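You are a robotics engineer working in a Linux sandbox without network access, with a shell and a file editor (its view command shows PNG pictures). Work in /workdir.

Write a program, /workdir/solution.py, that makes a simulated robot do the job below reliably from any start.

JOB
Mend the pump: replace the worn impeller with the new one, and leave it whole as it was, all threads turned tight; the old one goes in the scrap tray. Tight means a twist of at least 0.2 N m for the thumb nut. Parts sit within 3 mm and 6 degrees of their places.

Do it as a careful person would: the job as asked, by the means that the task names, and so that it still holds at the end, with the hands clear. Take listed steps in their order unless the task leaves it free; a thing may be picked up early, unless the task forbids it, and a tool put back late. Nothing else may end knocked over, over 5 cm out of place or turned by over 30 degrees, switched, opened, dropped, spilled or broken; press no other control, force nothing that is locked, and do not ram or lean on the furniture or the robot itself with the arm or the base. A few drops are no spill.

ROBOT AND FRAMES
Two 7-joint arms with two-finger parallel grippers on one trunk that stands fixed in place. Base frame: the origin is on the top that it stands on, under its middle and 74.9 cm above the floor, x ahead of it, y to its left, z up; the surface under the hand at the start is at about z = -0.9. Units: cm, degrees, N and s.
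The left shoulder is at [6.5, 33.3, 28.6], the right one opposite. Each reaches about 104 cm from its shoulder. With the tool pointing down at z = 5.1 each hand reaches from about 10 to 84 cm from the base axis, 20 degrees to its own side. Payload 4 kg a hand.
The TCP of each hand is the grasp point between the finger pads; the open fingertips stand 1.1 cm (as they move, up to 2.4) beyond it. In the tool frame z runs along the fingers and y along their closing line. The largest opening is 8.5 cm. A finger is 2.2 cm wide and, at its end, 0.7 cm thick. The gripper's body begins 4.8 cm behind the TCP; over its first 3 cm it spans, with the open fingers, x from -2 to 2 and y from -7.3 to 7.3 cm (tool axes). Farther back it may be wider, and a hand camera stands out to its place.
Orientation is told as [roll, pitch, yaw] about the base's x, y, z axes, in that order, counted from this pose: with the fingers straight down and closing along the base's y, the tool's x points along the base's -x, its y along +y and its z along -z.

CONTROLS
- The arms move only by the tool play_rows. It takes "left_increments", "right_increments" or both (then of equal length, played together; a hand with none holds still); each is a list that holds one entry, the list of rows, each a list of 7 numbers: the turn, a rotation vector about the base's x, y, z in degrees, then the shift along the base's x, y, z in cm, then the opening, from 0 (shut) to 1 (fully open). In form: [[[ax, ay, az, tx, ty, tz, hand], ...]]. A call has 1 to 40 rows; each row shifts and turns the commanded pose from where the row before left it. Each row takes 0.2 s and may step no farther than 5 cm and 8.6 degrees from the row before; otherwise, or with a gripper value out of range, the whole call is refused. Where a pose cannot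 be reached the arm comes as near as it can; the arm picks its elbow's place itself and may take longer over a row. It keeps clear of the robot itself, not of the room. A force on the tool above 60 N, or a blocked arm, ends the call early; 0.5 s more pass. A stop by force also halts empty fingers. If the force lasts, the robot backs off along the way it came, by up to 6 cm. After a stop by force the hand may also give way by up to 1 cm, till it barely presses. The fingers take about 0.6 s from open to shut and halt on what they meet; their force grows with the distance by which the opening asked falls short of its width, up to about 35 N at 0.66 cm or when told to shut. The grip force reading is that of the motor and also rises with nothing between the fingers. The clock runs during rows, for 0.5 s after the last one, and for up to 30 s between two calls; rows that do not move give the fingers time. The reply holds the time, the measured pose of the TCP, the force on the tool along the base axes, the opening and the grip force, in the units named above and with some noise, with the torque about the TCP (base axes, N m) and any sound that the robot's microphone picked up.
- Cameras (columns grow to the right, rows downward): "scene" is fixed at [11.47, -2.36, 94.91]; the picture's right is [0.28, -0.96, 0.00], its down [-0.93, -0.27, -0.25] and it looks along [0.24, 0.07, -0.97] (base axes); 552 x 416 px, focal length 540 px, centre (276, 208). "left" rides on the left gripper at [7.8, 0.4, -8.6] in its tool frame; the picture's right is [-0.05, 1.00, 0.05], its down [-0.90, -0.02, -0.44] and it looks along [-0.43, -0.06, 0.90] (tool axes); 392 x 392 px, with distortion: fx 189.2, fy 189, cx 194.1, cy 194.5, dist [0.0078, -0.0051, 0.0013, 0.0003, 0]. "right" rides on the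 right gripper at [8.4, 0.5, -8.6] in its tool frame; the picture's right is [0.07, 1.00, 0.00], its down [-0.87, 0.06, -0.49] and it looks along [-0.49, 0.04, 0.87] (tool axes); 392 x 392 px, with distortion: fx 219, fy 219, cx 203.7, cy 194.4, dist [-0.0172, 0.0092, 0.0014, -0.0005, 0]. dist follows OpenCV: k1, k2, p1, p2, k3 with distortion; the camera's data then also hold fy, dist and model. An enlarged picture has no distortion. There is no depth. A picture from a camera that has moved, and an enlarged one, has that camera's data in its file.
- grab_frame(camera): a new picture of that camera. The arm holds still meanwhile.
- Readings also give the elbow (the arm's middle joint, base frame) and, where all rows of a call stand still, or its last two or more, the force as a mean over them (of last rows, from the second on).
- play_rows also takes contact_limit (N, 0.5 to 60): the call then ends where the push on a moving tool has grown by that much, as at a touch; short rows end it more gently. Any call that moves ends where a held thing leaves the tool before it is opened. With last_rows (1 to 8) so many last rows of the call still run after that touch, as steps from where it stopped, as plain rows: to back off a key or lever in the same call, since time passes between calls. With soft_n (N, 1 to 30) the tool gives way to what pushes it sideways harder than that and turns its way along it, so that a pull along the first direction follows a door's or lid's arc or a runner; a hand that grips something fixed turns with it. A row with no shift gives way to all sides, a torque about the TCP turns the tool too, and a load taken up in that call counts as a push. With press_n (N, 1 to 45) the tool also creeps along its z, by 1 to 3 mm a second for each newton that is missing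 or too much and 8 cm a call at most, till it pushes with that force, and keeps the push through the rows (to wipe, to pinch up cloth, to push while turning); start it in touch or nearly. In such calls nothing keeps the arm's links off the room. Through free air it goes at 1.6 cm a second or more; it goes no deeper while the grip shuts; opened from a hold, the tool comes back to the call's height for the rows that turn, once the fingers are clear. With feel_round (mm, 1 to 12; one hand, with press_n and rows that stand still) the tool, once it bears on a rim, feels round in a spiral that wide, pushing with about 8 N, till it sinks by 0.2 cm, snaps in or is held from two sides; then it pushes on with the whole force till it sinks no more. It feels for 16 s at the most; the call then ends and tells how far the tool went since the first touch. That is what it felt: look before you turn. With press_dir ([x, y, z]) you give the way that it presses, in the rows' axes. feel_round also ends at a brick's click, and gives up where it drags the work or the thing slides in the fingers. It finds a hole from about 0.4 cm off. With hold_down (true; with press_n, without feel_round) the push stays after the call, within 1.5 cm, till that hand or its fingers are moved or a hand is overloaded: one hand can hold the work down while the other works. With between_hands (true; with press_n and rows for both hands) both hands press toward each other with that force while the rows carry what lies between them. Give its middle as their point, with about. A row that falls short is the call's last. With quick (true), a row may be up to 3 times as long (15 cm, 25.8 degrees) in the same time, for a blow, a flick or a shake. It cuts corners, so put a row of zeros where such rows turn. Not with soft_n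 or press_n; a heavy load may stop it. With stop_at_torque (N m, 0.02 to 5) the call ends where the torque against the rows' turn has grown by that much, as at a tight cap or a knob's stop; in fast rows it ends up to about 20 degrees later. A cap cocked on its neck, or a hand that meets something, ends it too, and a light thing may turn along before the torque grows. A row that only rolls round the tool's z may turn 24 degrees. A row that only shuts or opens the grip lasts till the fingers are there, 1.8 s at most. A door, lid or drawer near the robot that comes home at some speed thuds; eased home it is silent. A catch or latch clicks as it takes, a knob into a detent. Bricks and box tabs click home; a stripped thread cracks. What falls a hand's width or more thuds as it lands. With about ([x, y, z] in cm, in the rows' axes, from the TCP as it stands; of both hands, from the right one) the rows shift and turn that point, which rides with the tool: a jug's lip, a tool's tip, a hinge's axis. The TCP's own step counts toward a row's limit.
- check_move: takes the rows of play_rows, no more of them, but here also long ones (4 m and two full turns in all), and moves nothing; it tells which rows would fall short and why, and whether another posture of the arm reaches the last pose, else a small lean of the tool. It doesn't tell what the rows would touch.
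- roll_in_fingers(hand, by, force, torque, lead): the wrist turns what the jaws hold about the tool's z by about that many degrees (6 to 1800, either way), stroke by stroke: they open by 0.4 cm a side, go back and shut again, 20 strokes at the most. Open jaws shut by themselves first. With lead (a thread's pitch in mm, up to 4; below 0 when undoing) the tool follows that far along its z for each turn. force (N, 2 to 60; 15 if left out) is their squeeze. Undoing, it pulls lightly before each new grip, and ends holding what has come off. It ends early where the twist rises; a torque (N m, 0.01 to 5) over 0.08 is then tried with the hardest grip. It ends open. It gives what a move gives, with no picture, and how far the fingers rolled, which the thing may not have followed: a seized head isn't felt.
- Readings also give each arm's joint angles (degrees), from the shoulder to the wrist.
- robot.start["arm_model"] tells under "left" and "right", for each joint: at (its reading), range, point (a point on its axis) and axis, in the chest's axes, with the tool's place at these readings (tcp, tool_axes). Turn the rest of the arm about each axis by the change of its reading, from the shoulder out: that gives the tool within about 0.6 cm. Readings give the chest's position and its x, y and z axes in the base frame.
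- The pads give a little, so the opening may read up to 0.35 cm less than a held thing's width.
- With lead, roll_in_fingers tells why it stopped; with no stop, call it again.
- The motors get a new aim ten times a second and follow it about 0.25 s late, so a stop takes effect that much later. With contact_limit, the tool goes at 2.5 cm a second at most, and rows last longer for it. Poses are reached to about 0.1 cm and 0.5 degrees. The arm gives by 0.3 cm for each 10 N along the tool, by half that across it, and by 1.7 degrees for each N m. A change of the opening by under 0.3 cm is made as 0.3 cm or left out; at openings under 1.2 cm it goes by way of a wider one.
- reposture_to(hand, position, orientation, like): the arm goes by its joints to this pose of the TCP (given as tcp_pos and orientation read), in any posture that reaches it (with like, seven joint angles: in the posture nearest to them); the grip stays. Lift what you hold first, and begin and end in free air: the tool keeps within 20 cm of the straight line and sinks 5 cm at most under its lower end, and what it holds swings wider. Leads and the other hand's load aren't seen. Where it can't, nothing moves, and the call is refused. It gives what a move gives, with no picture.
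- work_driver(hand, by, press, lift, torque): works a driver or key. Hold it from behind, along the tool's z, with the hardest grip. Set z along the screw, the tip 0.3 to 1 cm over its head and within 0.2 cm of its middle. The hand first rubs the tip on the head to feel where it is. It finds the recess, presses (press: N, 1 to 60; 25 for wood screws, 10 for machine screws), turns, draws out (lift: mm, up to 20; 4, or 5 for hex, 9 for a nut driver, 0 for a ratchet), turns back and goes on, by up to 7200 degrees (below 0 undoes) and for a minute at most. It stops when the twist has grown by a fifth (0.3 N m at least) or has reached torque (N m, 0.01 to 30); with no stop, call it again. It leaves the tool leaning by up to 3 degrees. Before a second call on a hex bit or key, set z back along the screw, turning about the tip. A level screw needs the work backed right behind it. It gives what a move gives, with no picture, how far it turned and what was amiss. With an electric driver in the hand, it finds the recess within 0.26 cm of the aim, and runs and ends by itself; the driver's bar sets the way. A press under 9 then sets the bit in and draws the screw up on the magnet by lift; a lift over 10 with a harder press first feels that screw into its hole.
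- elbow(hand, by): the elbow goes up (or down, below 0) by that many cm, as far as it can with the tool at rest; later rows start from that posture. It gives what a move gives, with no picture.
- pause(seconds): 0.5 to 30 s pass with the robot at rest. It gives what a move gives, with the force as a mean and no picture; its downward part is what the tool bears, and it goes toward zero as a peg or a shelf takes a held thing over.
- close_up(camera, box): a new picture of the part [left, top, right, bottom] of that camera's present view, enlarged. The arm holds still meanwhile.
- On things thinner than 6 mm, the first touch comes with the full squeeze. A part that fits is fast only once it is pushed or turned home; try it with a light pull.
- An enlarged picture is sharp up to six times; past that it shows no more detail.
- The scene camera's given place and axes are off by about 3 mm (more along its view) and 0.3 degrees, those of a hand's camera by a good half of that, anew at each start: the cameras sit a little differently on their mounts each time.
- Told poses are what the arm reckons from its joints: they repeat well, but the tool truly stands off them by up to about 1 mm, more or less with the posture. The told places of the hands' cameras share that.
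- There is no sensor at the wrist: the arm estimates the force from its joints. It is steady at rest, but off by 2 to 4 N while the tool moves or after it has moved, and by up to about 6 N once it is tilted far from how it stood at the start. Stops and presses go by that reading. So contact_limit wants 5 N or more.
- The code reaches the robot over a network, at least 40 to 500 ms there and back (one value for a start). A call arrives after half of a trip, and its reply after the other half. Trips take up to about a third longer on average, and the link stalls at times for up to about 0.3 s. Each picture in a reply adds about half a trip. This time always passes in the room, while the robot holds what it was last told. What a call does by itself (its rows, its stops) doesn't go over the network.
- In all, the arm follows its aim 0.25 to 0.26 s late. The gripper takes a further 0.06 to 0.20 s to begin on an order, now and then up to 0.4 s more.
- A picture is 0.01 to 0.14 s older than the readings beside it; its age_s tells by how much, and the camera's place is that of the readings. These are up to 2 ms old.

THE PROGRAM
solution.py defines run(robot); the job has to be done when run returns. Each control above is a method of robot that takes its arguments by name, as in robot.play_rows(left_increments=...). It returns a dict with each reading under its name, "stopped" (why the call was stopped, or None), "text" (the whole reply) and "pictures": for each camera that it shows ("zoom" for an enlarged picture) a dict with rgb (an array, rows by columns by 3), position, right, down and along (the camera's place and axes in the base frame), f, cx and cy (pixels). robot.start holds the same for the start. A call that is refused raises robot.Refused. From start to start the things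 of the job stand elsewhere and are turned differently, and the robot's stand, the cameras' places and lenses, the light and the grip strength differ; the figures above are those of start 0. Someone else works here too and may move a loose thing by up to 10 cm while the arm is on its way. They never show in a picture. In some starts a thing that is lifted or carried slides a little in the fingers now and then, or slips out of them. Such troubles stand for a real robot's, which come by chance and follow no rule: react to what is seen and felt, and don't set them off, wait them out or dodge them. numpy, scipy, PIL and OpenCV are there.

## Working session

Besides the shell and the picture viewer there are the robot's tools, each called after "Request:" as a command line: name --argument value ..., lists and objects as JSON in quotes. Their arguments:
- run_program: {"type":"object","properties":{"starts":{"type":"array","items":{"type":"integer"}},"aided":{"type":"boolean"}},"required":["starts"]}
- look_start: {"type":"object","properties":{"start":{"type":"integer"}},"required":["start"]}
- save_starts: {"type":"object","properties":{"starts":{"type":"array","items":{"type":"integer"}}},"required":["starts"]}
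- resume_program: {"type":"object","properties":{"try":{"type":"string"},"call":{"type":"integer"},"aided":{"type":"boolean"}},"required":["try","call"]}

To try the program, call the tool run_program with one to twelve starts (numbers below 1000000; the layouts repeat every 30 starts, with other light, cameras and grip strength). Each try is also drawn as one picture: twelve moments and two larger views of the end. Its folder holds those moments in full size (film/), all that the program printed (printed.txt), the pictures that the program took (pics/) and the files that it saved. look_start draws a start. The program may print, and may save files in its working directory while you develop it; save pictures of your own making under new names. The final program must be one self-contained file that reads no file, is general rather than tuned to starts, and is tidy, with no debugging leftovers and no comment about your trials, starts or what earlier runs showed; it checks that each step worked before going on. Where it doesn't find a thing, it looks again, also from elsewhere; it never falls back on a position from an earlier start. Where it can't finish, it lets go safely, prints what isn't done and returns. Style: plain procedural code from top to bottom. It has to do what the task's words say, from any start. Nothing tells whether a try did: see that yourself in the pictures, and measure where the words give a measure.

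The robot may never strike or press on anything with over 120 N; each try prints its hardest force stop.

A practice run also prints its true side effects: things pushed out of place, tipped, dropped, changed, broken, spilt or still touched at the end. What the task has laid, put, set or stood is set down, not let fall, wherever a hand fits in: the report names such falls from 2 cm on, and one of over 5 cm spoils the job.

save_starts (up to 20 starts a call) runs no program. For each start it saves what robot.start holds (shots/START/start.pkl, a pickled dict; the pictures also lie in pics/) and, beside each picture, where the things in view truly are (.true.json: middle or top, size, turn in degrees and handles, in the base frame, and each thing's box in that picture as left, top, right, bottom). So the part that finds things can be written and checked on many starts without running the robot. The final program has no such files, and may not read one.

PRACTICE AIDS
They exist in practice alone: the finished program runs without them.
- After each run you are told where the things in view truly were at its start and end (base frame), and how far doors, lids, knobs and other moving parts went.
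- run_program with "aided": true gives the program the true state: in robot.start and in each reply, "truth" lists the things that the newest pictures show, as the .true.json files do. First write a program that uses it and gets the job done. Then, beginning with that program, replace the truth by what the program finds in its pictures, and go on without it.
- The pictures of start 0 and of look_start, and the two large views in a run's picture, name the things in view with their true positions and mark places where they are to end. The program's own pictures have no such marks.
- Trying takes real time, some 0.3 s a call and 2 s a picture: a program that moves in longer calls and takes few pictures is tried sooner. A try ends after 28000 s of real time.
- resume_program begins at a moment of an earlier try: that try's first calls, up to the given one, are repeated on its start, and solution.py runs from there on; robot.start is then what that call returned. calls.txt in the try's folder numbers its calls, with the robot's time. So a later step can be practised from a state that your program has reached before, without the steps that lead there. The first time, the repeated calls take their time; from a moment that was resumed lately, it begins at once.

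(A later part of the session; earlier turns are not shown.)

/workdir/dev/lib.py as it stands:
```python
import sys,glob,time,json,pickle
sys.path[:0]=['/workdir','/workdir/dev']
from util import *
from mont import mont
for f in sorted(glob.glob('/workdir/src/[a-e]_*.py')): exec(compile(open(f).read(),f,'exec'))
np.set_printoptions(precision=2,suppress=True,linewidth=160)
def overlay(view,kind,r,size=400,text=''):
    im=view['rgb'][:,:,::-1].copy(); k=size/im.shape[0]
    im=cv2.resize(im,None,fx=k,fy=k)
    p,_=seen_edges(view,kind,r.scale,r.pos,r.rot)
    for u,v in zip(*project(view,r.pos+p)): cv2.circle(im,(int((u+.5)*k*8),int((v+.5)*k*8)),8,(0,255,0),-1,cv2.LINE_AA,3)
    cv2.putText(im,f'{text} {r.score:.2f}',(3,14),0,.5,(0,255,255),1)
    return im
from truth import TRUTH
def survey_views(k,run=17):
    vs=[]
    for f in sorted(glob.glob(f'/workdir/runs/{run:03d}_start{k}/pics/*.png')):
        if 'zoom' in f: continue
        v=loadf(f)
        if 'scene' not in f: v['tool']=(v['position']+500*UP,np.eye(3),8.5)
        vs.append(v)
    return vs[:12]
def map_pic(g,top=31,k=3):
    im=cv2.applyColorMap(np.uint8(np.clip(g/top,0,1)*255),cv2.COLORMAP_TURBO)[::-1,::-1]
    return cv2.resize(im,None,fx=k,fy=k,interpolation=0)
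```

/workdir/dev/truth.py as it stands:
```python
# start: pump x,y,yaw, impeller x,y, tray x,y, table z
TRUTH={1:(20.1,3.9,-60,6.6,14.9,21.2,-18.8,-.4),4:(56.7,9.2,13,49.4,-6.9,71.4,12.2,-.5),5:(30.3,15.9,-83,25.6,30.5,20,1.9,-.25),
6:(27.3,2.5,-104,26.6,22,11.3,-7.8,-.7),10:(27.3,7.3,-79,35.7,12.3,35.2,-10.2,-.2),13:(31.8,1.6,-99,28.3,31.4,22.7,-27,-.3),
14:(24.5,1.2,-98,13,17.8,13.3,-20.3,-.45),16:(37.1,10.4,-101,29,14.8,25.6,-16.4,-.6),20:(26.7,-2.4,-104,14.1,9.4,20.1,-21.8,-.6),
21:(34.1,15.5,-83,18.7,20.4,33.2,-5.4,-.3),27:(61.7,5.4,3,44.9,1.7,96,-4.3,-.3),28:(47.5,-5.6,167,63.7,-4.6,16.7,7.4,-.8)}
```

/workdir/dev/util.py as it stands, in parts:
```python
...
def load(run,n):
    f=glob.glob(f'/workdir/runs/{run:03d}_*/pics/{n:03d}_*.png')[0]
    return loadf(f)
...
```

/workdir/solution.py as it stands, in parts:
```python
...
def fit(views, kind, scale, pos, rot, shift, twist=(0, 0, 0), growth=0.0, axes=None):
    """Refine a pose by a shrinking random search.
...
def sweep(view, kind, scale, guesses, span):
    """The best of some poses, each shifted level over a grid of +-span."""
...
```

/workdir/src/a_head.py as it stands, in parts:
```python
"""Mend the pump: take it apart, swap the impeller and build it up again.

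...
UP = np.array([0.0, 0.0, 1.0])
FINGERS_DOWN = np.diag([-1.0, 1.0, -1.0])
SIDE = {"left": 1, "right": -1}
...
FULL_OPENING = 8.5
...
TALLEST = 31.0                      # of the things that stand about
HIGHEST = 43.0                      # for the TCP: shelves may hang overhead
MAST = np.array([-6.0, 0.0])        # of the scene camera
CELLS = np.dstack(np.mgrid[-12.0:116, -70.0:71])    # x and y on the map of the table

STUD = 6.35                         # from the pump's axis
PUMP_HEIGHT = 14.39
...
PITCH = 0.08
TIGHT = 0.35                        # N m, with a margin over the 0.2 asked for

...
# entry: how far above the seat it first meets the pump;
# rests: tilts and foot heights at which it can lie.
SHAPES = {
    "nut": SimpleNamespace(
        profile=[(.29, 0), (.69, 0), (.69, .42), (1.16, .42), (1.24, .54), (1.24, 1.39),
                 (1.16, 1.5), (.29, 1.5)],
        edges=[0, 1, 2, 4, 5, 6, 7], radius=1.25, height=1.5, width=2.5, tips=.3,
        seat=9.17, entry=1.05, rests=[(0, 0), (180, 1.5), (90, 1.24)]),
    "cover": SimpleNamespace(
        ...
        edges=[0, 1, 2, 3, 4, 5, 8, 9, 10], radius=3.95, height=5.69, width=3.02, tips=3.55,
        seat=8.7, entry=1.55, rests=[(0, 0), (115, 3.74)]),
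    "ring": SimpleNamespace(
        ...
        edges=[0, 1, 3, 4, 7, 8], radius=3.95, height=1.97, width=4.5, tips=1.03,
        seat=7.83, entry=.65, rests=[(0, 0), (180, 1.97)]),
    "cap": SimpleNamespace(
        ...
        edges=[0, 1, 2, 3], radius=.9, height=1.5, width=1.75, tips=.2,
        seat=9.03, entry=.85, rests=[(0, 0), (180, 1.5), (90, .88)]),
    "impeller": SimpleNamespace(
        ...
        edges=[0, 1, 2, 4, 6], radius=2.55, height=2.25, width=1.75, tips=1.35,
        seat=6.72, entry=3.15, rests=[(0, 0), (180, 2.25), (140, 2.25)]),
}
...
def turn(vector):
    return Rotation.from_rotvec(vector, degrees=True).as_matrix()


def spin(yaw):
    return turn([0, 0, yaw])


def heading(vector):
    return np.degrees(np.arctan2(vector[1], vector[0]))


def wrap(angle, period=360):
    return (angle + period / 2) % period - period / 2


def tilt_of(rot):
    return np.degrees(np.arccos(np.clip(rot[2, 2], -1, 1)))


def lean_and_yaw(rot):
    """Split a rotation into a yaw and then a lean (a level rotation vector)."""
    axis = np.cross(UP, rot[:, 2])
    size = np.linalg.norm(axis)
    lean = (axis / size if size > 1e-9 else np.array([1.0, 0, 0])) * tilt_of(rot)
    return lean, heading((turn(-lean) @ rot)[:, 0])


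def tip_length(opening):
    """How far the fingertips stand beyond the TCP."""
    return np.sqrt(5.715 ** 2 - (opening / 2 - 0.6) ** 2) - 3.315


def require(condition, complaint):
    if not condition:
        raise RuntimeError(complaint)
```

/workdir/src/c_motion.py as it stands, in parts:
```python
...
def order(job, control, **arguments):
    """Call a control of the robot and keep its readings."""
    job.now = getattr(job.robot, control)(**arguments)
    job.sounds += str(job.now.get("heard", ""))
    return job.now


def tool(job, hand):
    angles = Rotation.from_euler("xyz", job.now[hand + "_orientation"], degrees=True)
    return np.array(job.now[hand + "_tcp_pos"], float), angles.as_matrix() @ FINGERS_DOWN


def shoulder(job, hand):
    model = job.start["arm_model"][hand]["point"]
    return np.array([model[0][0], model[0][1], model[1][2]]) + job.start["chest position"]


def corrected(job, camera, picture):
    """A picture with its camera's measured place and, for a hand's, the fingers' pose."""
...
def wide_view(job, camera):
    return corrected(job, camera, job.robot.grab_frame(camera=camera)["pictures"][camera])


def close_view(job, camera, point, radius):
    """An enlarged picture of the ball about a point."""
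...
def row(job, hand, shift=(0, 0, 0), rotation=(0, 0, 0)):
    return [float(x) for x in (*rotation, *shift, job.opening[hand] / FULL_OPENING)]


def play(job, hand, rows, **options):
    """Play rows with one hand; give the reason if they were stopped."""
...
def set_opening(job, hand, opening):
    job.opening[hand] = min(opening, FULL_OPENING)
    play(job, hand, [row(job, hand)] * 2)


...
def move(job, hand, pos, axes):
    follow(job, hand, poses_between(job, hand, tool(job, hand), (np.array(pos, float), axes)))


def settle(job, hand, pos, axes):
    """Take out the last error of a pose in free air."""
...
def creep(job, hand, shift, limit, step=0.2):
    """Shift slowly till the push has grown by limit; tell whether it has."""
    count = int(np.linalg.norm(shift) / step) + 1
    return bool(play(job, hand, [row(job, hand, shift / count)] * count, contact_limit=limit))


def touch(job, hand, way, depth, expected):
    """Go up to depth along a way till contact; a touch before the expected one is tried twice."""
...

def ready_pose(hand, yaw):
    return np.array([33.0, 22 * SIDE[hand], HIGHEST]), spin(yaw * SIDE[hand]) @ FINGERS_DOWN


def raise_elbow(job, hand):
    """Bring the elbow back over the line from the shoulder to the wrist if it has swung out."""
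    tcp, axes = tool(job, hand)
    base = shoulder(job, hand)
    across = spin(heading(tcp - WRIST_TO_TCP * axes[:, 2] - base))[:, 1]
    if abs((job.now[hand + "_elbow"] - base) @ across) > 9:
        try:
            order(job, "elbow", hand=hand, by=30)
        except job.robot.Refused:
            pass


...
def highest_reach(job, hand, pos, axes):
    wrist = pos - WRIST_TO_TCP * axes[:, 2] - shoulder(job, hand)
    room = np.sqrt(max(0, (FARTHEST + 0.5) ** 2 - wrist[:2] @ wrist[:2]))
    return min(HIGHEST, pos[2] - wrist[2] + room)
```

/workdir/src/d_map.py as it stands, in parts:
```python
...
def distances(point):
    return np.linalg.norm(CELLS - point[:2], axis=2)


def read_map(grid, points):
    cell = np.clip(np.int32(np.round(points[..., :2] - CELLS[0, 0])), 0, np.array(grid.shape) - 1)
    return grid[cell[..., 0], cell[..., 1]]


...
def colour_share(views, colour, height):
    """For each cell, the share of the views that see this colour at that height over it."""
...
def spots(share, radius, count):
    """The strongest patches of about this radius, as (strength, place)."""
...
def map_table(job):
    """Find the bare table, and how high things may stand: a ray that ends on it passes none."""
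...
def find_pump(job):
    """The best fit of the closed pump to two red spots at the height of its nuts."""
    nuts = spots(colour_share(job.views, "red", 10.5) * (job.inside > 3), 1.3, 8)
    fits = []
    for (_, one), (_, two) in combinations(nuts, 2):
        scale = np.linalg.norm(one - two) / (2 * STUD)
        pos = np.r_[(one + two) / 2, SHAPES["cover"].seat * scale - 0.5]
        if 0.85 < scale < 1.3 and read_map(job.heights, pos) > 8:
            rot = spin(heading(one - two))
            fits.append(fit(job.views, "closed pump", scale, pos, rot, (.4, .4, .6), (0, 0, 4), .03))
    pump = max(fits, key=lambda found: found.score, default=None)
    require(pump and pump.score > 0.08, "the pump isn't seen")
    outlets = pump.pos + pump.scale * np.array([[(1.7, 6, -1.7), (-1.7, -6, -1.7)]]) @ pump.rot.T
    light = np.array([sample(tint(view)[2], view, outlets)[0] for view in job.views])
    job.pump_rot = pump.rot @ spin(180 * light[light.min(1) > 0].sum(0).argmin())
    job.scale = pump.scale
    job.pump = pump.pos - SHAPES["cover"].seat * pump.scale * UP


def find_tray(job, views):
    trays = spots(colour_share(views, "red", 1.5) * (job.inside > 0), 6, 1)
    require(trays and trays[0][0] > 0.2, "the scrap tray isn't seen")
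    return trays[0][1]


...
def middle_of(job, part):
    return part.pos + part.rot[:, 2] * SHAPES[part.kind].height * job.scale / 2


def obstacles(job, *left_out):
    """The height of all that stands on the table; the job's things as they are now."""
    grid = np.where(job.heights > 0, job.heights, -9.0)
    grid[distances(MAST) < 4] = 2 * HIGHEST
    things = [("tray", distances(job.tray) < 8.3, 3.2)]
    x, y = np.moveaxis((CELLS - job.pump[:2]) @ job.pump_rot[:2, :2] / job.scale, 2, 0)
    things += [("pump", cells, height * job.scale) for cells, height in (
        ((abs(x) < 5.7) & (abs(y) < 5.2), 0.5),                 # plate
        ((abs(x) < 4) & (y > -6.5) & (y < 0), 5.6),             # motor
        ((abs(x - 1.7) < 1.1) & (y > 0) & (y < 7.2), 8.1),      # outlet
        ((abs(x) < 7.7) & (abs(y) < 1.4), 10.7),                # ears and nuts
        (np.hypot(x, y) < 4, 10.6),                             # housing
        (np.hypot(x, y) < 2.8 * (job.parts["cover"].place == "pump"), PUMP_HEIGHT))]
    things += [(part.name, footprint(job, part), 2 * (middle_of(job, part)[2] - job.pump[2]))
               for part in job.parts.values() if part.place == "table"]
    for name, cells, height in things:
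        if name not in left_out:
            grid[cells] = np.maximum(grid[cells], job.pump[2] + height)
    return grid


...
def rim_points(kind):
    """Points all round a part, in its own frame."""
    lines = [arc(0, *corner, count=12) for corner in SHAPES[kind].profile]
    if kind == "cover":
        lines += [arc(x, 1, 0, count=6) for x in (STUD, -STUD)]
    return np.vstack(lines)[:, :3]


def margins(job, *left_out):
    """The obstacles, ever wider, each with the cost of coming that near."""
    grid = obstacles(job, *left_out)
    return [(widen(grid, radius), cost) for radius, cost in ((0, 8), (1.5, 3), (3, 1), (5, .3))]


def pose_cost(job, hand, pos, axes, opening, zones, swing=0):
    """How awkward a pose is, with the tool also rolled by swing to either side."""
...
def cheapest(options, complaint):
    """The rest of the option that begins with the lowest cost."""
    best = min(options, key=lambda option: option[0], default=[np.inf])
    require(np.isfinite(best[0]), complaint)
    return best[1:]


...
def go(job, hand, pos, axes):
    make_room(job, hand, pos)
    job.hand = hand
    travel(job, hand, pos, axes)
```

View /workdir/m0.png

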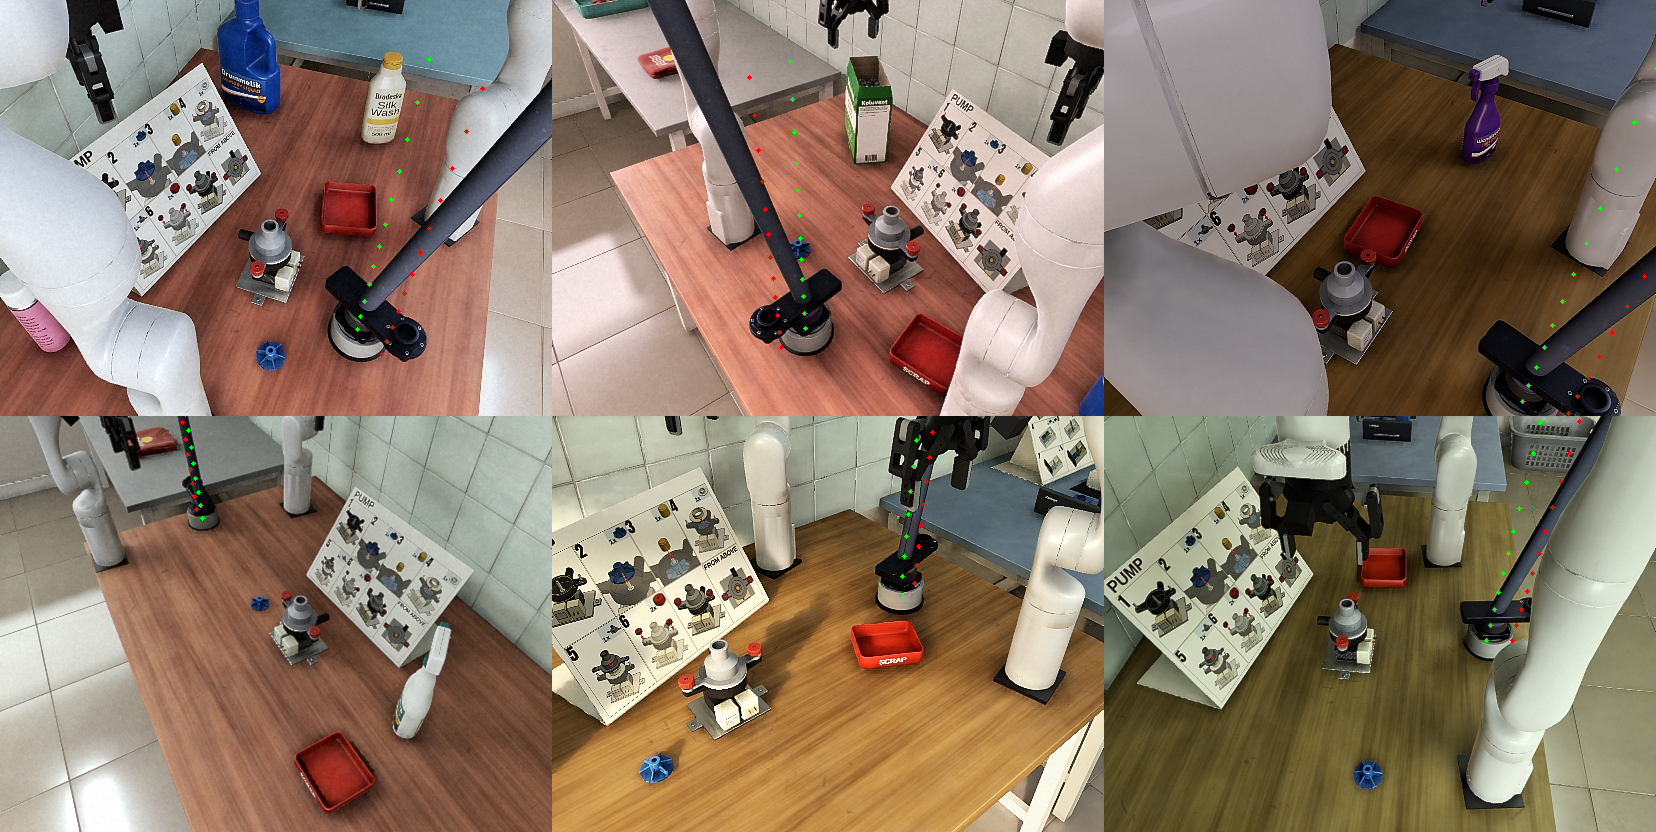

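```bash
cd /workdir; python3 - <<'E'
s=open('src/a_head.py').read()
s=s.replace("MAST = np.array([-6.0, 0.0])        # of the scene camera\n","")
s=s.replace('''# rests: tilts and foot heights at which it can lie.
''','''# period: the turn after which it sits the same way.
''')
s=s.replace("rests=[(0, 0), (180, 1.5), (90, 1.24)]","period=180").replace("rests=[(0, 0), (115, 3.74)]","period=360").replace("rests=[(0, 0), (180, 1.97)]","period=360").replace("rests=[(0, 0), (180, 1.5), (90, .88)]","period=360").replace("rests=[(0, 0), (180, 2.25), (140, 2.25)]","period=60")
open('src/a_head.py','w').write(s)
s=open('src/d_map.py').read()
s=s.replace('''    grid[distances(MAST) < 4] = 2 * HIGHEST
    things = [("tray", distances(job.tray) < 8.3, 3.2)]
''','''    things = [("tray", distances(job.tray) < 8.3, 3.2),
              ("trunk", distances([0, 0]) < 6.5, 13), ("trunk", distances([-2, 0]) < 3, TALLEST)]
''')
open('src/d_map.py','w').write(s)
s=open('src/c_motion.py').read()
a=s.index('def ready_pose'); b=s.index('def raise_elbow')
s=s[:a]+s[b:]
open('src/c_motion.py','w').write(s)
E
cat > src/e_job.py <<'E'
# ---------------------------------------------------------------- looking

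def survey(job):
    """Look round with all cameras, from other places each time, and find the job's things."""
    ahead = (33, 45, 25)[job.attempt % 3]
    for yaws in ((20,), (100, 180, 260)):
        for hand in sorted(SIDE, key=lambda side: SIDE[side] * tool(job, side)[0][1]):
            pos = np.array([ahead, 22 * SIDE[hand], HIGHEST])
            if job.attempt and read_map(job.inside, pos) < 11:
                pos[0] = 29
            for yaw in yaws:
                travel(job, hand, pos, spin(yaw * SIDE[hand]) @ FINGERS_DOWN)
                job.views.append(wide_view(job, hand))
    job.views.append(wide_view(job, "scene"))
    map_table(job)
    find_pump(job)
    job.tray = find_tray(job, job.views)
    blue = colour_share(job.views, "blue", 0.5) * (job.inside > 2)
    found = [at for strength, at in spots(blue, 2.6, 4)
             if strength > 0.2 and read_map(job.heights, at) < 14]
    require(found, "the new impeller isn't seen")
    new = job.parts["new impeller"]
    new.pos, new.place = np.r_[found[0], job.pump[2]], "table"
    for part in job.parts.values():
        if part.place == "pump":
            part.pos, part.rot = seat_of(job, "left", part), job.pump_rot
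    for at, radius, height in ((job.pump, 9.5 * job.scale, 27), (job.tray, 10, 16), (new.pos, 4.5, 14)):
        job.heights[(distances(at) < radius) & (job.heights < height)] = 0
    job.heights[distances(job.pump) < 7.5 * job.scale] = 0
    job.mapped = True


def calibrate(job, hand):
    """Measure the pump's place and size, and how this hand's camera truly sits."""
    top = job.pump + PUMP_HEIGHT * job.scale * UP
    outward = (top - shoulder(job, hand)) * (1, 1, 0)
    axes = spin(heading(outward) + 180) @ FINGERS_DOWN
    if np.isinf(pose_cost(job, hand, top + 4 * UP, axes, FULL_OPENING, [])):
        return
    job.opening[hand] = 6.0
    zones = margins(job, "pump")
    high = top + 16 * UP - outward * np.clip(1 - 48 / np.linalg.norm(outward), 0, 0.13)
    pump = SimpleNamespace(pos=top - SHAPES["cover"].height * job.scale * UP, rot=job.pump_rot)
    terms, eyes, yaws = [], [], []
    for pos, roll in ((high, 0), (top + 4 * UP, 100), (top + 4 * UP, -100), (top + 4 * UP, 0)):
        way, = cheapest([(pose_cost(job, hand, pos, axes @ spin(roll + more), 6, zones) + abs(more) / 40,
                          axes @ spin(roll + more)) for more in range(-40, 41, 20)], "no view of the pump")
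        go(job, hand, pos, way)
        view = close_view(job, hand, pump.pos + UP, 9.5 * job.scale)
        guess = sweep(view, "closed pump", job.scale, [(pump.pos, pump.rot)], 1.5)
        pump = fit([view], "closed pump", job.scale, *guess, (.25, .25, .6), (0, 0, 3))
        pump = fit([view], "closed pump", job.scale, pump.pos, pump.rot, (.1, .1, .2), (0, 0, 1))
        require(pump.score > 0.35, "the pump isn't recognised from near")
        terms.append(np.c_[np.eye(3), -view["tool"][1][:, :2], view["position"] - pump.pos])
        eyes.append(view["position"])
        yaws.append(heading((job.pump_rot.T @ pump.rot)[:, 0]))
    found, misfit = np.linalg.lstsq(np.vstack(terms), np.concatenate(eyes), rcond=None)[:2]
    print("cal", hand, np.round(found, 3), np.round(misfit ** .5, 3), np.round(yaws, 1), round(pump.score, 2))  # DEBUG
    require(misfit[0] < 0.3 ** 2, "the views of the pump don't agree")
    scale = job.scale * found[5]
    top = found[:3] + SHAPES["cover"].height * scale * UP
    job.opening[hand] = 1.9 * scale
    tips = tip_length(job.opening[hand])
    move(job, hand, top + (tips + 1.1) * UP, way)
    require(touch(job, hand, -UP, 2.4, 1.1)[0], "the pump's spout isn't felt")
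    error = top[2] - (tool(job, hand)[0][2] - tips)
    move(job, hand, top + 6 * UP, way)
    require(abs(error) < 0.9, "the pump's spout isn't felt where it is seen")
    job.mount_error[hand] = job.mount_error[hand] + np.r_[found[3:5], error]
    share = 1 / (len(job.spouts) + 1)
    job.scale += share * (scale - job.scale)
    job.pump_rot = job.pump_rot @ spin(share * np.mean(yaws))
    job.spouts[hand] = top - error * UP
    job.pump = job.spouts[hand] - PUMP_HEIGHT * job.scale * UP
    print("cal", np.round(job.mount_error[hand], 3), np.round(job.pump, 3), round(scale, 4), round(heading(job.pump_rot[:, 0]), 1))  # DEBUG
    for part in job.parts.values():
        if part.place == "pump":
            part.pos, part.rot = seat_of(job, hand, part), job.pump_rot
        else:
            part.pos[2] = job.pump[2]


def seat_of(job, hand, part):
    """Where a part's foot belongs in the pump, by this hand's reckoning."""
    spout = job.spouts.get(hand, job.pump + PUMP_HEIGHT * job.scale * UP)
    return spout + job.scale * job.pump_rot @ [part.stud, 0, SHAPES[part.kind].seat - PUMP_HEIGHT]


def look_at(job, hand, part):
    """Measure where a part stands, near its known place and at its known height."""
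    size = (STUD + 1 if part.kind == "cover" else SHAPES[part.kind].radius) * job.scale
    view = close_view(job, hand, middle_of(job, part), size + 2)
    yaws = {"impeller": range(-30, 30, 10), "cover": (-8, 0, 8)}.get(part.kind, (0,))
    guess = sweep(view, part.kind, job.scale, [(part.pos, part.rot @ spin(yaw)) for yaw in yaws], 1.5)
    seen = fit([view], part.kind, job.scale, *guess, (.2, .2, 0), (0, 0, 4 * (len(yaws) > 1)))
    print("look", part.name, part.place, hand, np.round(seen.pos - part.pos, 2), round(seen.score, 2))  # DEBUG
    if seen.score < 0.35:
        part.place = "lost"
        raise RuntimeError(f"the {part.name} isn't where it was")
    part.pos, part.rot = seen.pos, seen.rot


def check_hold(job):
    """Measure how the held part sits in the fingers now."""
    held = job.held
    tcp, axes = tool(job, held.hand)
    kind, pos, rot = held.part.kind, tcp + axes @ held.pos, axes @ held.rot
    size = (STUD + 1 if kind == "cover" else SHAPES[kind].radius) * job.scale
    views = [close_view(job, held.hand, pos + rot[:, 2], size + 1.5)]
    yaw = 2 * (kind in ("cover", "impeller"))
    same = fit(views, kind, job.scale, pos, rot, (.12, .06, 0), (0, 0, yaw), axes=axes)
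    slid = max((fit(views, kind, job.scale, pos + sunk * axes[:, 2], turn(pitch * axes[:, 1]) @ rot,
                    (.3, .06, .3), (1, 8, yaw), axes=axes) for sunk in (0, .5) for pitch in (-12, 0, 12)),
               key=lambda found: found.score)
    seen = slid if slid.score > same.score + 0.04 else same
    print("hold", held.part.name, *[(np.round(axes.T @ (f.pos - pos), 2), round(tilt_of(rot.T @ f.rot), 1), round(f.score, 2)) for f in (same, slid)])  # DEBUG
    if seen.score > 0.3:
        held.pos, held.rot = axes.T @ (seen.pos - tcp), axes.T @ seen.rot


def search(job, part):
    raise RuntimeError(f"the {part.name} isn't found")


# ---------------------------------------------------------------- handling

def finger_gap(job, part):
    return SHAPES[part.kind].width * job.scale + 1.1


def grips(job, part):
    """The tool's poses for holding a part as it lies."""
    shape = SHAPES[part.kind]
    tips = part.pos + part.rot[:, 2] * shape.tips * job.scale
    length = tip_length(shape.width * job.scale)
    step = 180 if part.kind == "cover" or (part.kind, part.place) == ("nut", "pump") else 15
    ways = [part.rot @ spin(yaw) @ FINGERS_DOWN for yaw in range(0, 360, step)]
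    return [(tips - length * axes[:, 2], axes) for axes in ways]


def hold_of(hand, part, tcp, axes):
    """How a part sits in the tool's frame once the fingers have centred it."""
    rot = axes.T @ part.rot
    if part.kind == "nut":
        rot = FINGERS_DOWN @ turn(lean_and_yaw(FINGERS_DOWN @ rot)[0])
    return SimpleNamespace(hand=hand, part=part, pos=axes.T @ (part.pos - tcp) * (1, 0, 1), rot=rot)


def tool_for(held, pos, rot):
    """The tool's pose that gives the held part this pose."""
    axes = rot @ held.rot.T
    return pos - axes @ held.pos, axes


def resting(job, held, place, rot, floor):
    """The pose of a part, so turned, that is over a place and touches the floor."""
    height = SHAPES[held.part.kind].height * job.scale
    lowest = job.scale * (rim_points(held.part.kind) @ rot[2]).min()
    return np.r_[place[:2] - rot[:2, 2] * height / 2, floor - lowest], rot


def seat_options(job, held, zones):
    """Costs and poses of a held part in its seat."""
    part, options = held.part, []
    for yaw in range(0, 360, SHAPES[part.kind].period):
        pose = seat_of(job, held.hand, part), job.pump_rot @ spin(yaw)
        options.append((pose_cost(job, held.hand, *tool_for(held, *pose), finger_gap(job, part), zones,
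                                  STROKE / 2 * (part.kind == "nut")), *pose))
    return options


def tray_options(job, held, zones):
    """Costs and poses of a held part in the tray; the hand leans if the tray is far or near."""
    options = []
    across = spin(heading(job.tray - shoulder(job, held.hand)[:2]))[:, 1]
    for lean in (0, 15, -15, 30, -25, -35, -45, -52):
        for yaw in range(0, 360, 30):
            pose = resting(job, held, job.tray, turn(lean * across) @ spin(yaw), job.pump[2] + 0.4)
            cost = pose_cost(job, held.hand, *tool_for(held, *pose), finger_gap(job, held.part), zones)
            options.append((cost + abs(lean) / 10, *pose))
        if min(option[0] for option in options) < 1.5 + abs(lean) / 10:
            break
    return options


def table_options(job, held):
    """Costs and poses of a held part on bare places of the table."""
    part, zones, options = held.part, margins(job), []
    room = ndimage.distance_transform_edt(job.bare & (zones[0][0] < -1))
    size = (STUD + 1 if part.kind == "cover" else SHAPES[part.kind].radius) * job.scale
    tcp, axes = tool(job, held.hand)
    reach = distances(shoulder(job, held.hand))
    costs = 0.04 * distances(tcp) + 0.25 * np.maximum(0, size + 6 - room)
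    costs[(room < size + 2.5) | (reach < 29) | (reach > 68) | (job.inside < size + 6)] = np.inf
    costs[1::2], costs[:, 1::2] = np.inf, np.inf
    yaw = lean_and_yaw(axes @ held.rot)[1]
    for cell in zip(*np.unravel_index(np.argsort(costs, axis=None)[:40], costs.shape)):
        for more in range(-135, 181, 45):
            pose = resting(job, held, CELLS[cell], spin(yaw + more), job.pump[2])
            cost = pose_cost(job, held.hand, *tool_for(held, *pose), finger_gap(job, part), zones)
            options.append((costs[cell] + cost + abs(more) / 400, *pose))
    return options


def reach_for(job, part, goal):
    """Put the open fingers round a part, in the way that suits where it is to go."""
    if part.place == "lost":
        search(job, part)
    here = margins(job, part.name, part.place)
    there = margins(job, part.name, goal)
    swing = STROKE / 2 * ((part.kind, part.place) == ("nut", "pump"))
    options = []
    for hand in SIDE:
        for tcp, axes in grips(job, part):
            cost = pose_cost(job, hand, tcp, axes, finger_gap(job, part), here, swing)
            if goal != "table" and np.isfinite(cost):
                ends = seat_options if goal == "pump" else tray_options
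                cost += min(end[0] for end in ends(job, hold_of(hand, part, tcp, axes), there))
            cost += 0.3 * (hand != job.hand) + 5 * (hand not in job.spouts)
            options.append((cost + 0.03 * np.linalg.norm(axes - tool(job, hand)[1]), hand, tcp, axes))
    hand, tcp, way = cheapest(options, f"the {part.name} is out of reach")
    print("reach", part.name, goal, hand, round(min(o[0] for o in options), 2), "t", job.now["t"])  # DEBUG
    job.opening[hand] = finger_gap(job, part)
    go(job, hand, tcp - 6 * way[:, 2], way)
    look_at(job, hand, part)
    tcp, axes = min(grips(job, part), key=lambda grip: np.linalg.norm(grip[1] - way))
    depth = (SHAPES[part.kind].height - SHAPES[part.kind].tips) * job.scale + 1
    settle(job, hand, tcp - depth * axes[:, 2], axes)
    if touch(job, hand, axes[:, 2], depth, depth)[1] < depth - 0.3:
        raise RuntimeError(f"the fingers met something on their way to the {part.name}")
    settle(job, hand, tcp, axes)
    return hand


def check_width(job, hand, part):
    if abs(job.now[hand + "_width"] + 0.1 - SHAPES[part.kind].width * job.scale) > 0.45:
        part.place = "lost"
        raise RuntimeError(f"the fingers didn't get the {part.name}")


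def seize(job, hand, part):
    set_opening(job, hand, 0)
    check_width(job, hand, part)
    job.held, part.place = hold_of(hand, part, *tool(job, hand)), "hand"


def release(job, place):
    """Open the fingers and draw them back."""
    hand, part = job.held.hand, job.held.part
    tcp, axes = tool(job, hand)
    part.pos, part.rot, part.place = tcp + axes @ job.held.pos, axes @ job.held.rot, place
    job.held = None
    set_opening(job, hand, finger_gap(job, part))
    draw_back(job, hand)


def draw_back(job, hand):
    back = -tool(job, hand)[1][:, 2]
    play(job, hand, [row(job, hand, step * back) for step in (.5, 1, 1.5, 1.5, 1.5, 0)])


def lower(job, pos, rot):
    """Bring the held part down to a pose till it bears; give how far above the pose that is."""
    hand = job.held.hand
    go(job, hand, *tool_for(job.held, pos + 4 * UP, rot))
    check_hold(job)
    settle(job, hand, *tool_for(job.held, pos + 4 * UP, rot))
    creep(job, hand, -3.2 * UP, 8, 0.4)
    left = tool(job, hand)[0][2] - tool_for(job.held, pos, rot)[0][2]
    return left - touch(job, hand, -UP, left + 1, left)[1]


def park(job):
    """Set the held part down on a free place of the table."""
    hand, part = job.held.hand, job.held.part
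    pos, rot = cheapest(table_options(job, job.held), f"there is no room for the {part.name}")
    if abs(lower(job, pos, rot)) > 0.5:
        job.bare[distances(pos) < 4] = False
        raise RuntimeError(f"the {part.name} didn't come to rest on the table")
    release(job, "table")
    part.pos[2], part.rot = job.pump[2], spin(lean_and_yaw(part.rot)[1])
    look_at(job, hand, part)


def scrap(job):
    """Lay the held part in the tray, which is looked for again on the way."""
    hand, part = job.held.hand, job.held.part
    for _ in range(3):
        pos, rot = cheapest(tray_options(job, job.held, margins(job, "tray")), "the tray is out of reach")
        go(job, hand, *tool_for(job.held, pos + 10 * UP, rot))
        before, job.tray = job.tray, find_tray(job, [wide_view(job, hand), wide_view(job, "scene")])
        print("tray", np.round(before, 1), np.round(job.tray, 1))  # DEBUG
        if np.linalg.norm(job.tray - before) < 2:
            break
    require(abs(lower(job, pos, rot)) < 0.7, "the worn impeller didn't come to rest on the tray's floor")
    release(job, "tray")
    part.pos[2], part.rot = job.pump[2] + 0.4, spin(lean_and_yaw(part.rot)[1])
    look_at(job, hand, part)


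def pull_off(job):
    """Draw the held part straight up out of the pump."""
    hand, part = job.held.hand, job.held.part
    start = tool(job, hand)[0][2]
    way = SHAPES[part.kind].entry * job.scale + 2
    stopped = creep(job, hand, way * UP, 50 if part.kind in PUSH_FITS else 20)
    if stopped or tool(job, hand)[0][2] - start < way - 0.5:
        release(job, "pump")
        raise RuntimeError(f"the {part.name} doesn't come off")


# -------------------------------------------------------------------- nuts

def roll(job, hand, angle):
    """Rows that turn the tool about the vertical."""
    count = int(np.ceil(abs(angle) / 24))
    return [row(job, hand, rotation=(0, 0, angle / max(count, 1)))] * count


def regrip(job, hand, nut, tcp, axes):
    """Open, turn back to a pose and shut again."""
    job.opening[hand] = finger_gap(job, nut)
    back = wrap(heading(axes[:, 0]) - heading(tool(job, hand)[1][:, 0]))
    play(job, hand, [row(job, hand)] + roll(job, hand, back) + [row(job, hand)])
    settle(job, hand, tcp, axes)
    job.opening[hand] = 0
    return [row(job, hand)]


def unscrew(job, hand, nut):
    """Turn a nut stroke by stroke till it follows a light pull."""
    tcp, axes = tool(job, hand)
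    axes = spin(lean_and_yaw(axes @ FINGERS_DOWN)[1] - STROKE / 2) @ FINGERS_DOWN
    r = order(job, "roll_in_fingers", hand=hand, by=-45, force=60, torque=1.0, lead=-10 * PITCH)
    print("break", r["stopped"], r["text"][-60:].split("\n")[-2:], r[hand + "_orientation"], r["t"])  # DEBUG
    for count in range(32):
        tcp = tcp + PITCH * STROKE / 360 * UP * (count < 18)
        shut = regrip(job, hand, nut, tcp, axes)
        start = tool(job, hand)[0][2]
        play(job, hand, shut + roll(job, hand, STROKE) + [row(job, hand, 0.3 * UP), row(job, hand)])
        print(f"{tool(job, hand)[0][2] - start:.2f}/{job.now[hand + '_wrist_torque'][2]:.2f}", end=" ")  # DEBUG
        check_width(job, hand, nut)
        if tool(job, hand)[0][2] - start > 0.15:
            if not creep(job, hand, 1.2 * UP, 10):
                nut.pos = tool(job, hand)[0] + nut.pos - grips(job, nut)[0][0]
                job.held, nut.place = hold_of(hand, nut, *tool(job, hand)), "hand"
                return
        else:
            play(job, hand, [row(job, hand, -0.27 * UP)])
    raise RuntimeError(f"the {nut.name} doesn't come off")


def screw_down(job, hand, nut, tcp, axes):
    """Turn a nut that is on its stud down, tighten it and see that it is home."""
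    low = seat_of(job, hand, nut)[2] + grips(job, nut)[0][0][2] - nut.pos[2]
    for _ in range(26):
        tcp = np.r_[tcp[:2], max(low, tcp[2] - PITCH * STROKE / 360)]
        shut = regrip(job, hand, nut, tcp, axes)
        rows = shut + [row(job, hand, -0.15 * UP)] + roll(job, hand, -STROKE) + [row(job, hand, 0.12 * UP)]
        stopped = play(job, hand, rows, stop_at_torque=0.25)
        print(f"{job.now[hand + '_wrist_torque'][2]:.2f}", end=" ")  # DEBUG
        check_width(job, hand, nut)
        if stopped:
            break
    firm = 0
    for _ in range(12):
        regrip(job, hand, nut, tcp, axes)
        reply = order(job, "roll_in_fingers", hand=hand, by=120, force=30, torque=TIGHT, lead=10 * PITCH)
        print("tighten", reply["stopped"], reply["text"][-60:].split("\n")[-2:], reply["t"])  # DEBUG
        firm = firm + 1 if reply["stopped"] else 0
        if firm == 2:
            break
    set_opening(job, hand, finger_gap(job, nut))
    draw_back(job, hand)
    require(firm == 2, f"the {nut.name} doesn't get tight")


# ------------------------------------------------------------------- steps

def take_off(job, part):
    """Take a part off the pump and put it aside."""
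    goal = "tray" if part.name == "worn impeller" else "table"
    if part.place == "lost":
        search(job, part)
    if part.place not in ("hand", goal):
        fast = part.place == "pump"
        hand = reach_for(job, part, goal)
        if fast and part.kind == "nut":
            unscrew(job, hand, part)
        else:
            seize(job, hand, part)
            if fast:
                pull_off(job)
    if job.held and goal == "tray":
        scrap(job)
    elif job.held:
        park(job)


def put_on(job, part):
    """Fetch a part and put it in its seat."""
    shape = SHAPES[part.kind]
    if part.place != "hand":
        seize(job, reach_for(job, part, "pump"), part)
    hand = job.held.hand
    seat, rot = cheapest(seat_options(job, job.held, margins(job, "pump")), "the pump is out of reach")
    if part.kind == "nut":
        rot = rot @ spin(STROKE / 2)
    entry = shape.entry * job.scale
    go(job, hand, *tool_for(job.held, seat + (entry + 2) * UP, rot))
    check_hold(job)
    tcp, axes = tool_for(job.held, seat, rot)
    settle(job, hand, tcp + (entry + 0.5) * UP, axes)
    touch(job, hand, -UP, entry + 1.1, 0.5)
    left = tool(job, hand)[0][2] - tcp[2]
    print("enter", part.name, round(left, 2), "of", round(entry, 2))  # DEBUG
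    if left > (entry - 0.25 if part.kind in ("nut", *PUSH_FITS) else 0.2):
        r = play(job, hand, [row(job, hand)] * 10, press_n=10, feel_round=3)
        print("feel", r, round(tool(job, hand)[0][2] - tcp[2], 2))  # DEBUG
    if part.kind in PUSH_FITS:
        left = tool(job, hand)[0][2] - tcp[2]
        creep(job, hand, -(left + 2.2) * UP, PUSH - max(0, job.now[hand + "_force"][2]), 0.16)
    left = tool(job, hand)[0][2] - tcp[2]
    print("seated", part.name, round(left, 2), job.sounds, job.now[hand + "_force"])  # DEBUG
    require(left < (entry - 0.25 if part.kind == "nut" else 0.2), f"the {part.name} doesn't go home")
    if part.kind == "nut":
        tcp = np.r_[seat[:2], tool(job, hand)[0][2]]
        play(job, hand, [row(job, hand, -0.1 * UP)] + roll(job, hand, -STROKE) + [row(job, hand, 0.1 * UP)])
        job.held, part.place, part.pos, part.rot = None, "pump", seat, job.pump_rot
        screw_down(job, hand, part, tcp, axes)
    else:
        release(job, "pump")
    part.pos, part.rot = seat, job.pump_rot
    look_at(job, hand, part)
    require(np.linalg.norm(part.pos - seat) < 0.18, f"the {part.name} doesn't sit in its place")


def back_off(job):
    """Get the working hand into free air."""
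    if not job.held:
        set_opening(job, job.hand, job.now[job.hand + "_width"] + 1)
    draw_back(job, job.hand)


def clear_hands(job):
    for hand in SIDE:
        tcp, axes = tool(job, hand)
        move(job, hand, np.r_[tcp[:2], max(tcp[2], min(34, highest_reach(job, hand, tcp, axes)))], axes)


def begin(robot):
    parts = {name: SimpleNamespace(name=name, kind=kind, colour=colour, stud=stud, place="pump",
                                   pos=np.zeros(3), rot=np.eye(3))
             for name, kind, colour, stud in (
                 ("first nut", "nut", "red", STUD), ("second nut", "nut", "red", -STUD),
                 ("cover", "cover", "grey", 0), ("ring", "ring", "grey", 0), ("cap", "cap", "yellow", 0),
                 ("worn impeller", "impeller", "brown", 0), ("new impeller", "impeller", "blue", 0))}
    job = SimpleNamespace(robot=robot, start=robot.start, now=robot.start, sounds="", parts=parts,
                          held=None, hand="left", mapped=False, spouts={}, attempt=0,
                          opening={hand: FULL_OPENING for hand in SIDE},
                          mount_error={hand: np.zeros(3) for hand in SIDE})
    job.first_views = {camera: corrected(job, camera, picture)
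                       for camera, picture in robot.start["pictures"].items()}
    job.views = list(job.first_views.values())
    return job


def run(robot):
    job = begin(robot)
    outer = ["first nut", "second nut", "cover", "ring", "cap"]
    steps = [("find the pump, the new impeller and the tray", survey, ())]
    steps += [(f"measure the pump with the {hand} hand", calibrate, (hand,)) for hand in SIDE]
    steps += [(f"take off the {name}", take_off, (job.parts[name],)) for name in outer + ["worn impeller"]]
    steps += [(f"fit the {name}", put_on, (job.parts[name],)) for name in ["new impeller"] + outer[::-1]]
    for number, (name, step, arguments) in enumerate(steps):
        for job.attempt in range(ATTEMPTS):
            try:
                step(job, *arguments)
                break
            except (RuntimeError, robot.Refused) as trouble:
                print(f"Trying to {name}: {trouble}.")
                back_off(job)
        else:
            print("Not done:", "; ".join(later[0] for later in steps[number:]) + ".")
            break
    else:
        print("The pump is mended.")
    clear_hands(job)
E
python3 - <<'E'
s=open('/workdir/src/a_head.py').read()
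s=s.replace('''TIGHT = 0.35 ''','''STROKE = 120                        # of the wrist on a nut
PUSH_FITS = ("cap", "impeller")
PUSH = 42.0                         # N, more than the tightest push fit takes
ATTEMPTS = 2
TIGHT = 0.35 ''')
open('/workdir/src/a_head.py','w').write(s)
E
cat > dev/build.sh <<'E'
cd /workdir; cat src/[a-e]_*.py > solution.py; python3 -m pyflakes solution.py 2>/dev/null; python3 -c "import solution"
E
sh dev/build.sh
cat > t.py <<'E'
exec(open('dev/lib.py').read())
def travel(*a): pass
for k,T in TRUTH.items():
    st=pickle.load(open(f'shots/{k}/start.pkl','rb'))
    job=begin(SimpleNamespace(start=st)); vs=survey_views(k); job.views=vs[:3]; it=iter(vs[3:])
    def wide_view(job,c): return next(it)
    t=time.time(); survey(job)
    print(k,job.pump-[T[0],T[1],T[7]],round(job.scale,3),round(wrap(heading(job.pump_rot[:,0])-T[2]),1),job.parts['new impeller'].pos[:2]-T[3:5],job.tray-T[5:7],round(time.time()-t,1))
    pickle.dump({a:b for a,b in vars(job).items() if a not in('robot','views')},open(f'/tmp/job{k}.pkl','wb'))
E
python3 t.py
```

```text
1 [ 0.06 -0.02 -0.29] 1.009 -0.3 [0.32 0.03] [0.02 0.48] 4.6
4 [ 0.12  0.25 -0.21] 1.1 0.1 [-0.2   0.28] [0.88 0.7 ] 5.4
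5 [0.09 0.05 0.07] 1.031 -0.8 [-0.   -0.11] [0.08 0.03] 3.3
6 [ 0.04  0.15 -0.4 ] 1.043 -0.6 [-0.21 -0.  ] [1.28 0.23] 4.3
10 [0.19 0.03 0.43] 0.984 -0.2 [0.02 0.02] [0.6  0.05] 3.6
13 [ 0.04 -0.08  0.03] 1.039 -0.8 [ 0.16 -0.05] [ 0.27 -0.96] 2.7
14 [-0.03  0.05 -0.47] 1.141 0.6 [ 0.41 -0.28] [0.57 0.08] 2.1
16 [ 0.1   0.13 -0.45] 1.067 -1.8 [ 0.16 -0.4 ] [1.03 0.22] 2.1
20 [ 0.03  0.05 -0.2 ] 1.154 -1.8 [ 0.34 -0.04] [0.46 0.37] 2.3
21 [0.02 0.03 0.08] 1.136 -0.3 [ 0.05 -0.18] [ 0.44 -0.13] 2.9
27 [ 0.16  0.01 -0.88] 1.102 -0.4 [ 0.02 -0.01] [-0.24  0.43] 2.3
28 [ 0.07 -0.07 -0.18] 1.008 -0.0 [-0.6   0.24] [-0.01 -0.41] 2.4
```

```bash
cd /workdir; cat > dev/hook.py <<'E'


import pickle, zlib, base64
RESUME = None
def _wrap(f):
    def g(job, *a):
        tag = f.__name__ + ''.join('_' + (x if isinstance(x, str) else x.name).replace(' ', '') for x in a)
        if getattr(job, 'skip_to', None):
            if job.skip_to != tag: return
            job.skip_to = None
        d = {k: v for k, v in vars(job).items() if k not in ('robot', 'views', 'now', 'start', 'first_views')}
        d['start'] = {k: v for k, v in job.start.items() if k != 'pictures'}
        d['first_views'] = {c: {**{k: x for k, x in v.items() if k != 'edges'}, 'rgb': v['rgb'] * 0} for c, v in job.first_views.items()}
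        d['skip_to'] = tag
        open(f"state_{int(job.now['t']*10):05d}_{tag}.bin", 'wb').write(zlib.compress(pickle.dumps(d)))
        return f(job, *a)
    return g
survey, calibrate, take_off, put_on = map(_wrap, (survey, calibrate, take_off, put_on))
_begin = begin
def begin(robot):
    if RESUME is None: return _begin(robot)
    return SimpleNamespace(**pickle.loads(zlib.decompress(base64.b64decode(RESUME))), robot=robot, now=robot.pause(seconds=0.5), views=[])
E
cat > dev/build.sh <<'E'
# usage: build.sh [state file]  -> dev build (with hook); prints the call to resume from
cd /workdir; cat src/[a-e]_*.py dev/hook.py > solution.py
if [ -n "$1" ]; then echo "RESUME = '$(base64 -w0 $1)'" >> solution.py
python3 - $1 <<'P'
import sys,os
t=int(os.path.basename(sys.argv[1]).split('_')[1])/10
L=[l.split() for l in open(os.path.dirname(sys.argv[1])+'/calls.txt') if l[0].isdigit()]
print('resume at',[l for l in L if float(l[1])<=t+.25][-1])
P
fi
python3 -c "import solution"
E
sh dev/build.sh
```

```text
(no output)
```

Request:
run_program --starts '[0]'

```text
start 0: the program ran to its end; ended at 968 s after 540 calls; force stops 0; side effects: none; picture: runs/018_start0/film.png
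truly, at the start (base frame, cm): impeller middle [37.4, 15.0, 0.2], turned 132.0 degrees; inlet ring middle [33.1, 5.8, 7.9], turned -98.0 degrees; pump cover middle [33.1, 5.8, 10.6], turned -98.0 degrees; retaining cap middle [33.1, 5.8, 8.9], turned -98.0 degrees; thumb nut middle [34.0, 12.1, 9.1], turned -164.0 degrees; thumb nut middle [32.2, -0.5, 9.1], turned -168.0 degrees; worn impeller middle [33.1, 5.8, 6.9], turned -98.0 degrees; scrap top [38.2, -11.3, -0.5], turned 29.0 degrees; scrap tray middle [38.2, -11.3, 0.5], turned 29.0 degrees; travel wash tube middle [60.2, -28.5, 6.1], turned 70.0 degrees; laundry detergent middle [36.9, 39.3, 13.4], turned -154.0 degrees; leaflet middle [64.8, 5.7, 11.5], turned -81.0 degrees
truly, at the end (base frame, cm): impeller middle [33.1, 5.8, 6.9], turned 141.0 degrees; inlet ring middle [33.0, 5.8, 7.9], turned -98.0 degrees; pump cover middle [33.2, 5.8, 10.6], turned -98.0 degrees; retaining cap middle [33.1, 5.8, 8.9], turned -98.0 degrees; thumb nut middle [34.0, 12.1, 9.0], turned 22.0 degrees; thumb nut middle [32.2, -0.5, 9.0], turned -28.0 degrees; worn impeller middle [38.4, -11.3, 0.6], turned -60.0 degrees; scrap top [38.3, -11.3, -0.5], turned 29.0 degrees; scrap tray middle [38.3, -11.3, 0.5], turned 29.0 degrees; laundry detergent middle [36.9, 39.3, 13.4], turned -154.0 degrees; leaflet middle [64.8, 5.7, 11.5], turned -81.0 degrees
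np.float64(0.0), np.float64(0.84)) (array([ 0.11,  0.04, -0.23]), np.float64(1.1), np.float64(1.04))
enter cap 0.34 of 0.85
seated cap -0.52 popsnap [-2.4, -6.6, 33.8]
look cap pump right [-0.03  0.02  0.  ] 0.99
reach ring pump right 0.01 t 557.9
look ring table right [0.03 0.   0.  ] 0.86
hold ring (array([-0.02,  0.04, -0.  ]), np.float64(0.0), np.float64(0.64)) (array([ 0.02,  0.04, -0.08]), np.float64(0.2), np.float64(0.7))
enter ring 0.08 of 0.65
seated ring 0.08 popsnap [0.1, 0.0, -0.7]
look ring pump right [-0.1   0.01  0.  ] 0.92
reach cover pump right 0.19 t 578.6
look cover table right [ 0.01 -0.    0.  ] 1.1
hold cover (array([ 0.01, -0.01, -0.  ]), np.float64(0.0), np.float64(0.8)) (array([ 0.02,  0.01, -0.03]), np.float64(0.2), np.float64(0.81))
enter cover -0.04 of 1.56
seated cover -0.04 popsnap [0.0, -0.1, 1.1]
look cover pump right [ 0.07  0.05 -0.  ] 0.9
reach second nut pump right 0.1 t 603.3
look second nut table right [-0.02 -0.02  0.  ] 0.92
hold second nut (array([-0.03, -0.04, -0.  ]), np.float64(0.0), np.float64(0.94)) (array([-0.03, -0.04, -0.01]), np.float64(0.2), np.float64(0.94))
enter second nut 1.11 of 1.06
feel stopped in row 10 (right hand): it sank and bears again, or is held from two sides; the commanded pose is now the measured one 0.47
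seated second nut 0.47 popsnap [1.1, -1.4, 0.3]
0.05 -0.11 -0.04 0.02 -0.03 -0.01 -0.08 -0.04 -0.02 -0.04 0.01 -0.07 -0.02 -0.05 -0.01 -0.01 -0.21 tighten the twist at the wrist rose to the torque asked for ['stopped: the twist at the wrist rose to the torque asked for'] 764.9
tighten the twist at the wrist rose to the torque asked for ['stopped: the twist at the wrist rose to the torque asked for'] 781.0
look second nut pump right [-0.04 -0.02  0.  ] 0.83
reach first nut pump right 0.17 t 783.8
look first nut table right [-0.03 -0.01  0.  ] 0.91
hold first nut (array([-0.02, -0.03,  0.  ]), np.float64(0.0), np.float64(0.86)) (array([ 0.01, -0.04, -0.04]), np.float64(0.5), np.float64(0.87))
enter first nut 0.47 of 1.06
seated first nut 0.47 popsnap [-0.5, -0.5, 0.6]
0.00 -0.03 0.00 -0.04 -0.05 -0.12 -0.06 -0.10 -0.10 -0.18 -0.06 -0.04 -0.05 -0.15 -0.04 0.15 -0.34 tighten the twist at the wrist rose to the torque asked for ['stopped: the twist at the wrist rose to the torque asked for'] 947.5
tighten the twist at the wrist rose to the torque asked for ['stopped: the twist at the wrist rose to the torque asked for'] 962.7
look first nut pump right [0.04 0.01 0.  ] 0.87
The pump is mended.
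```

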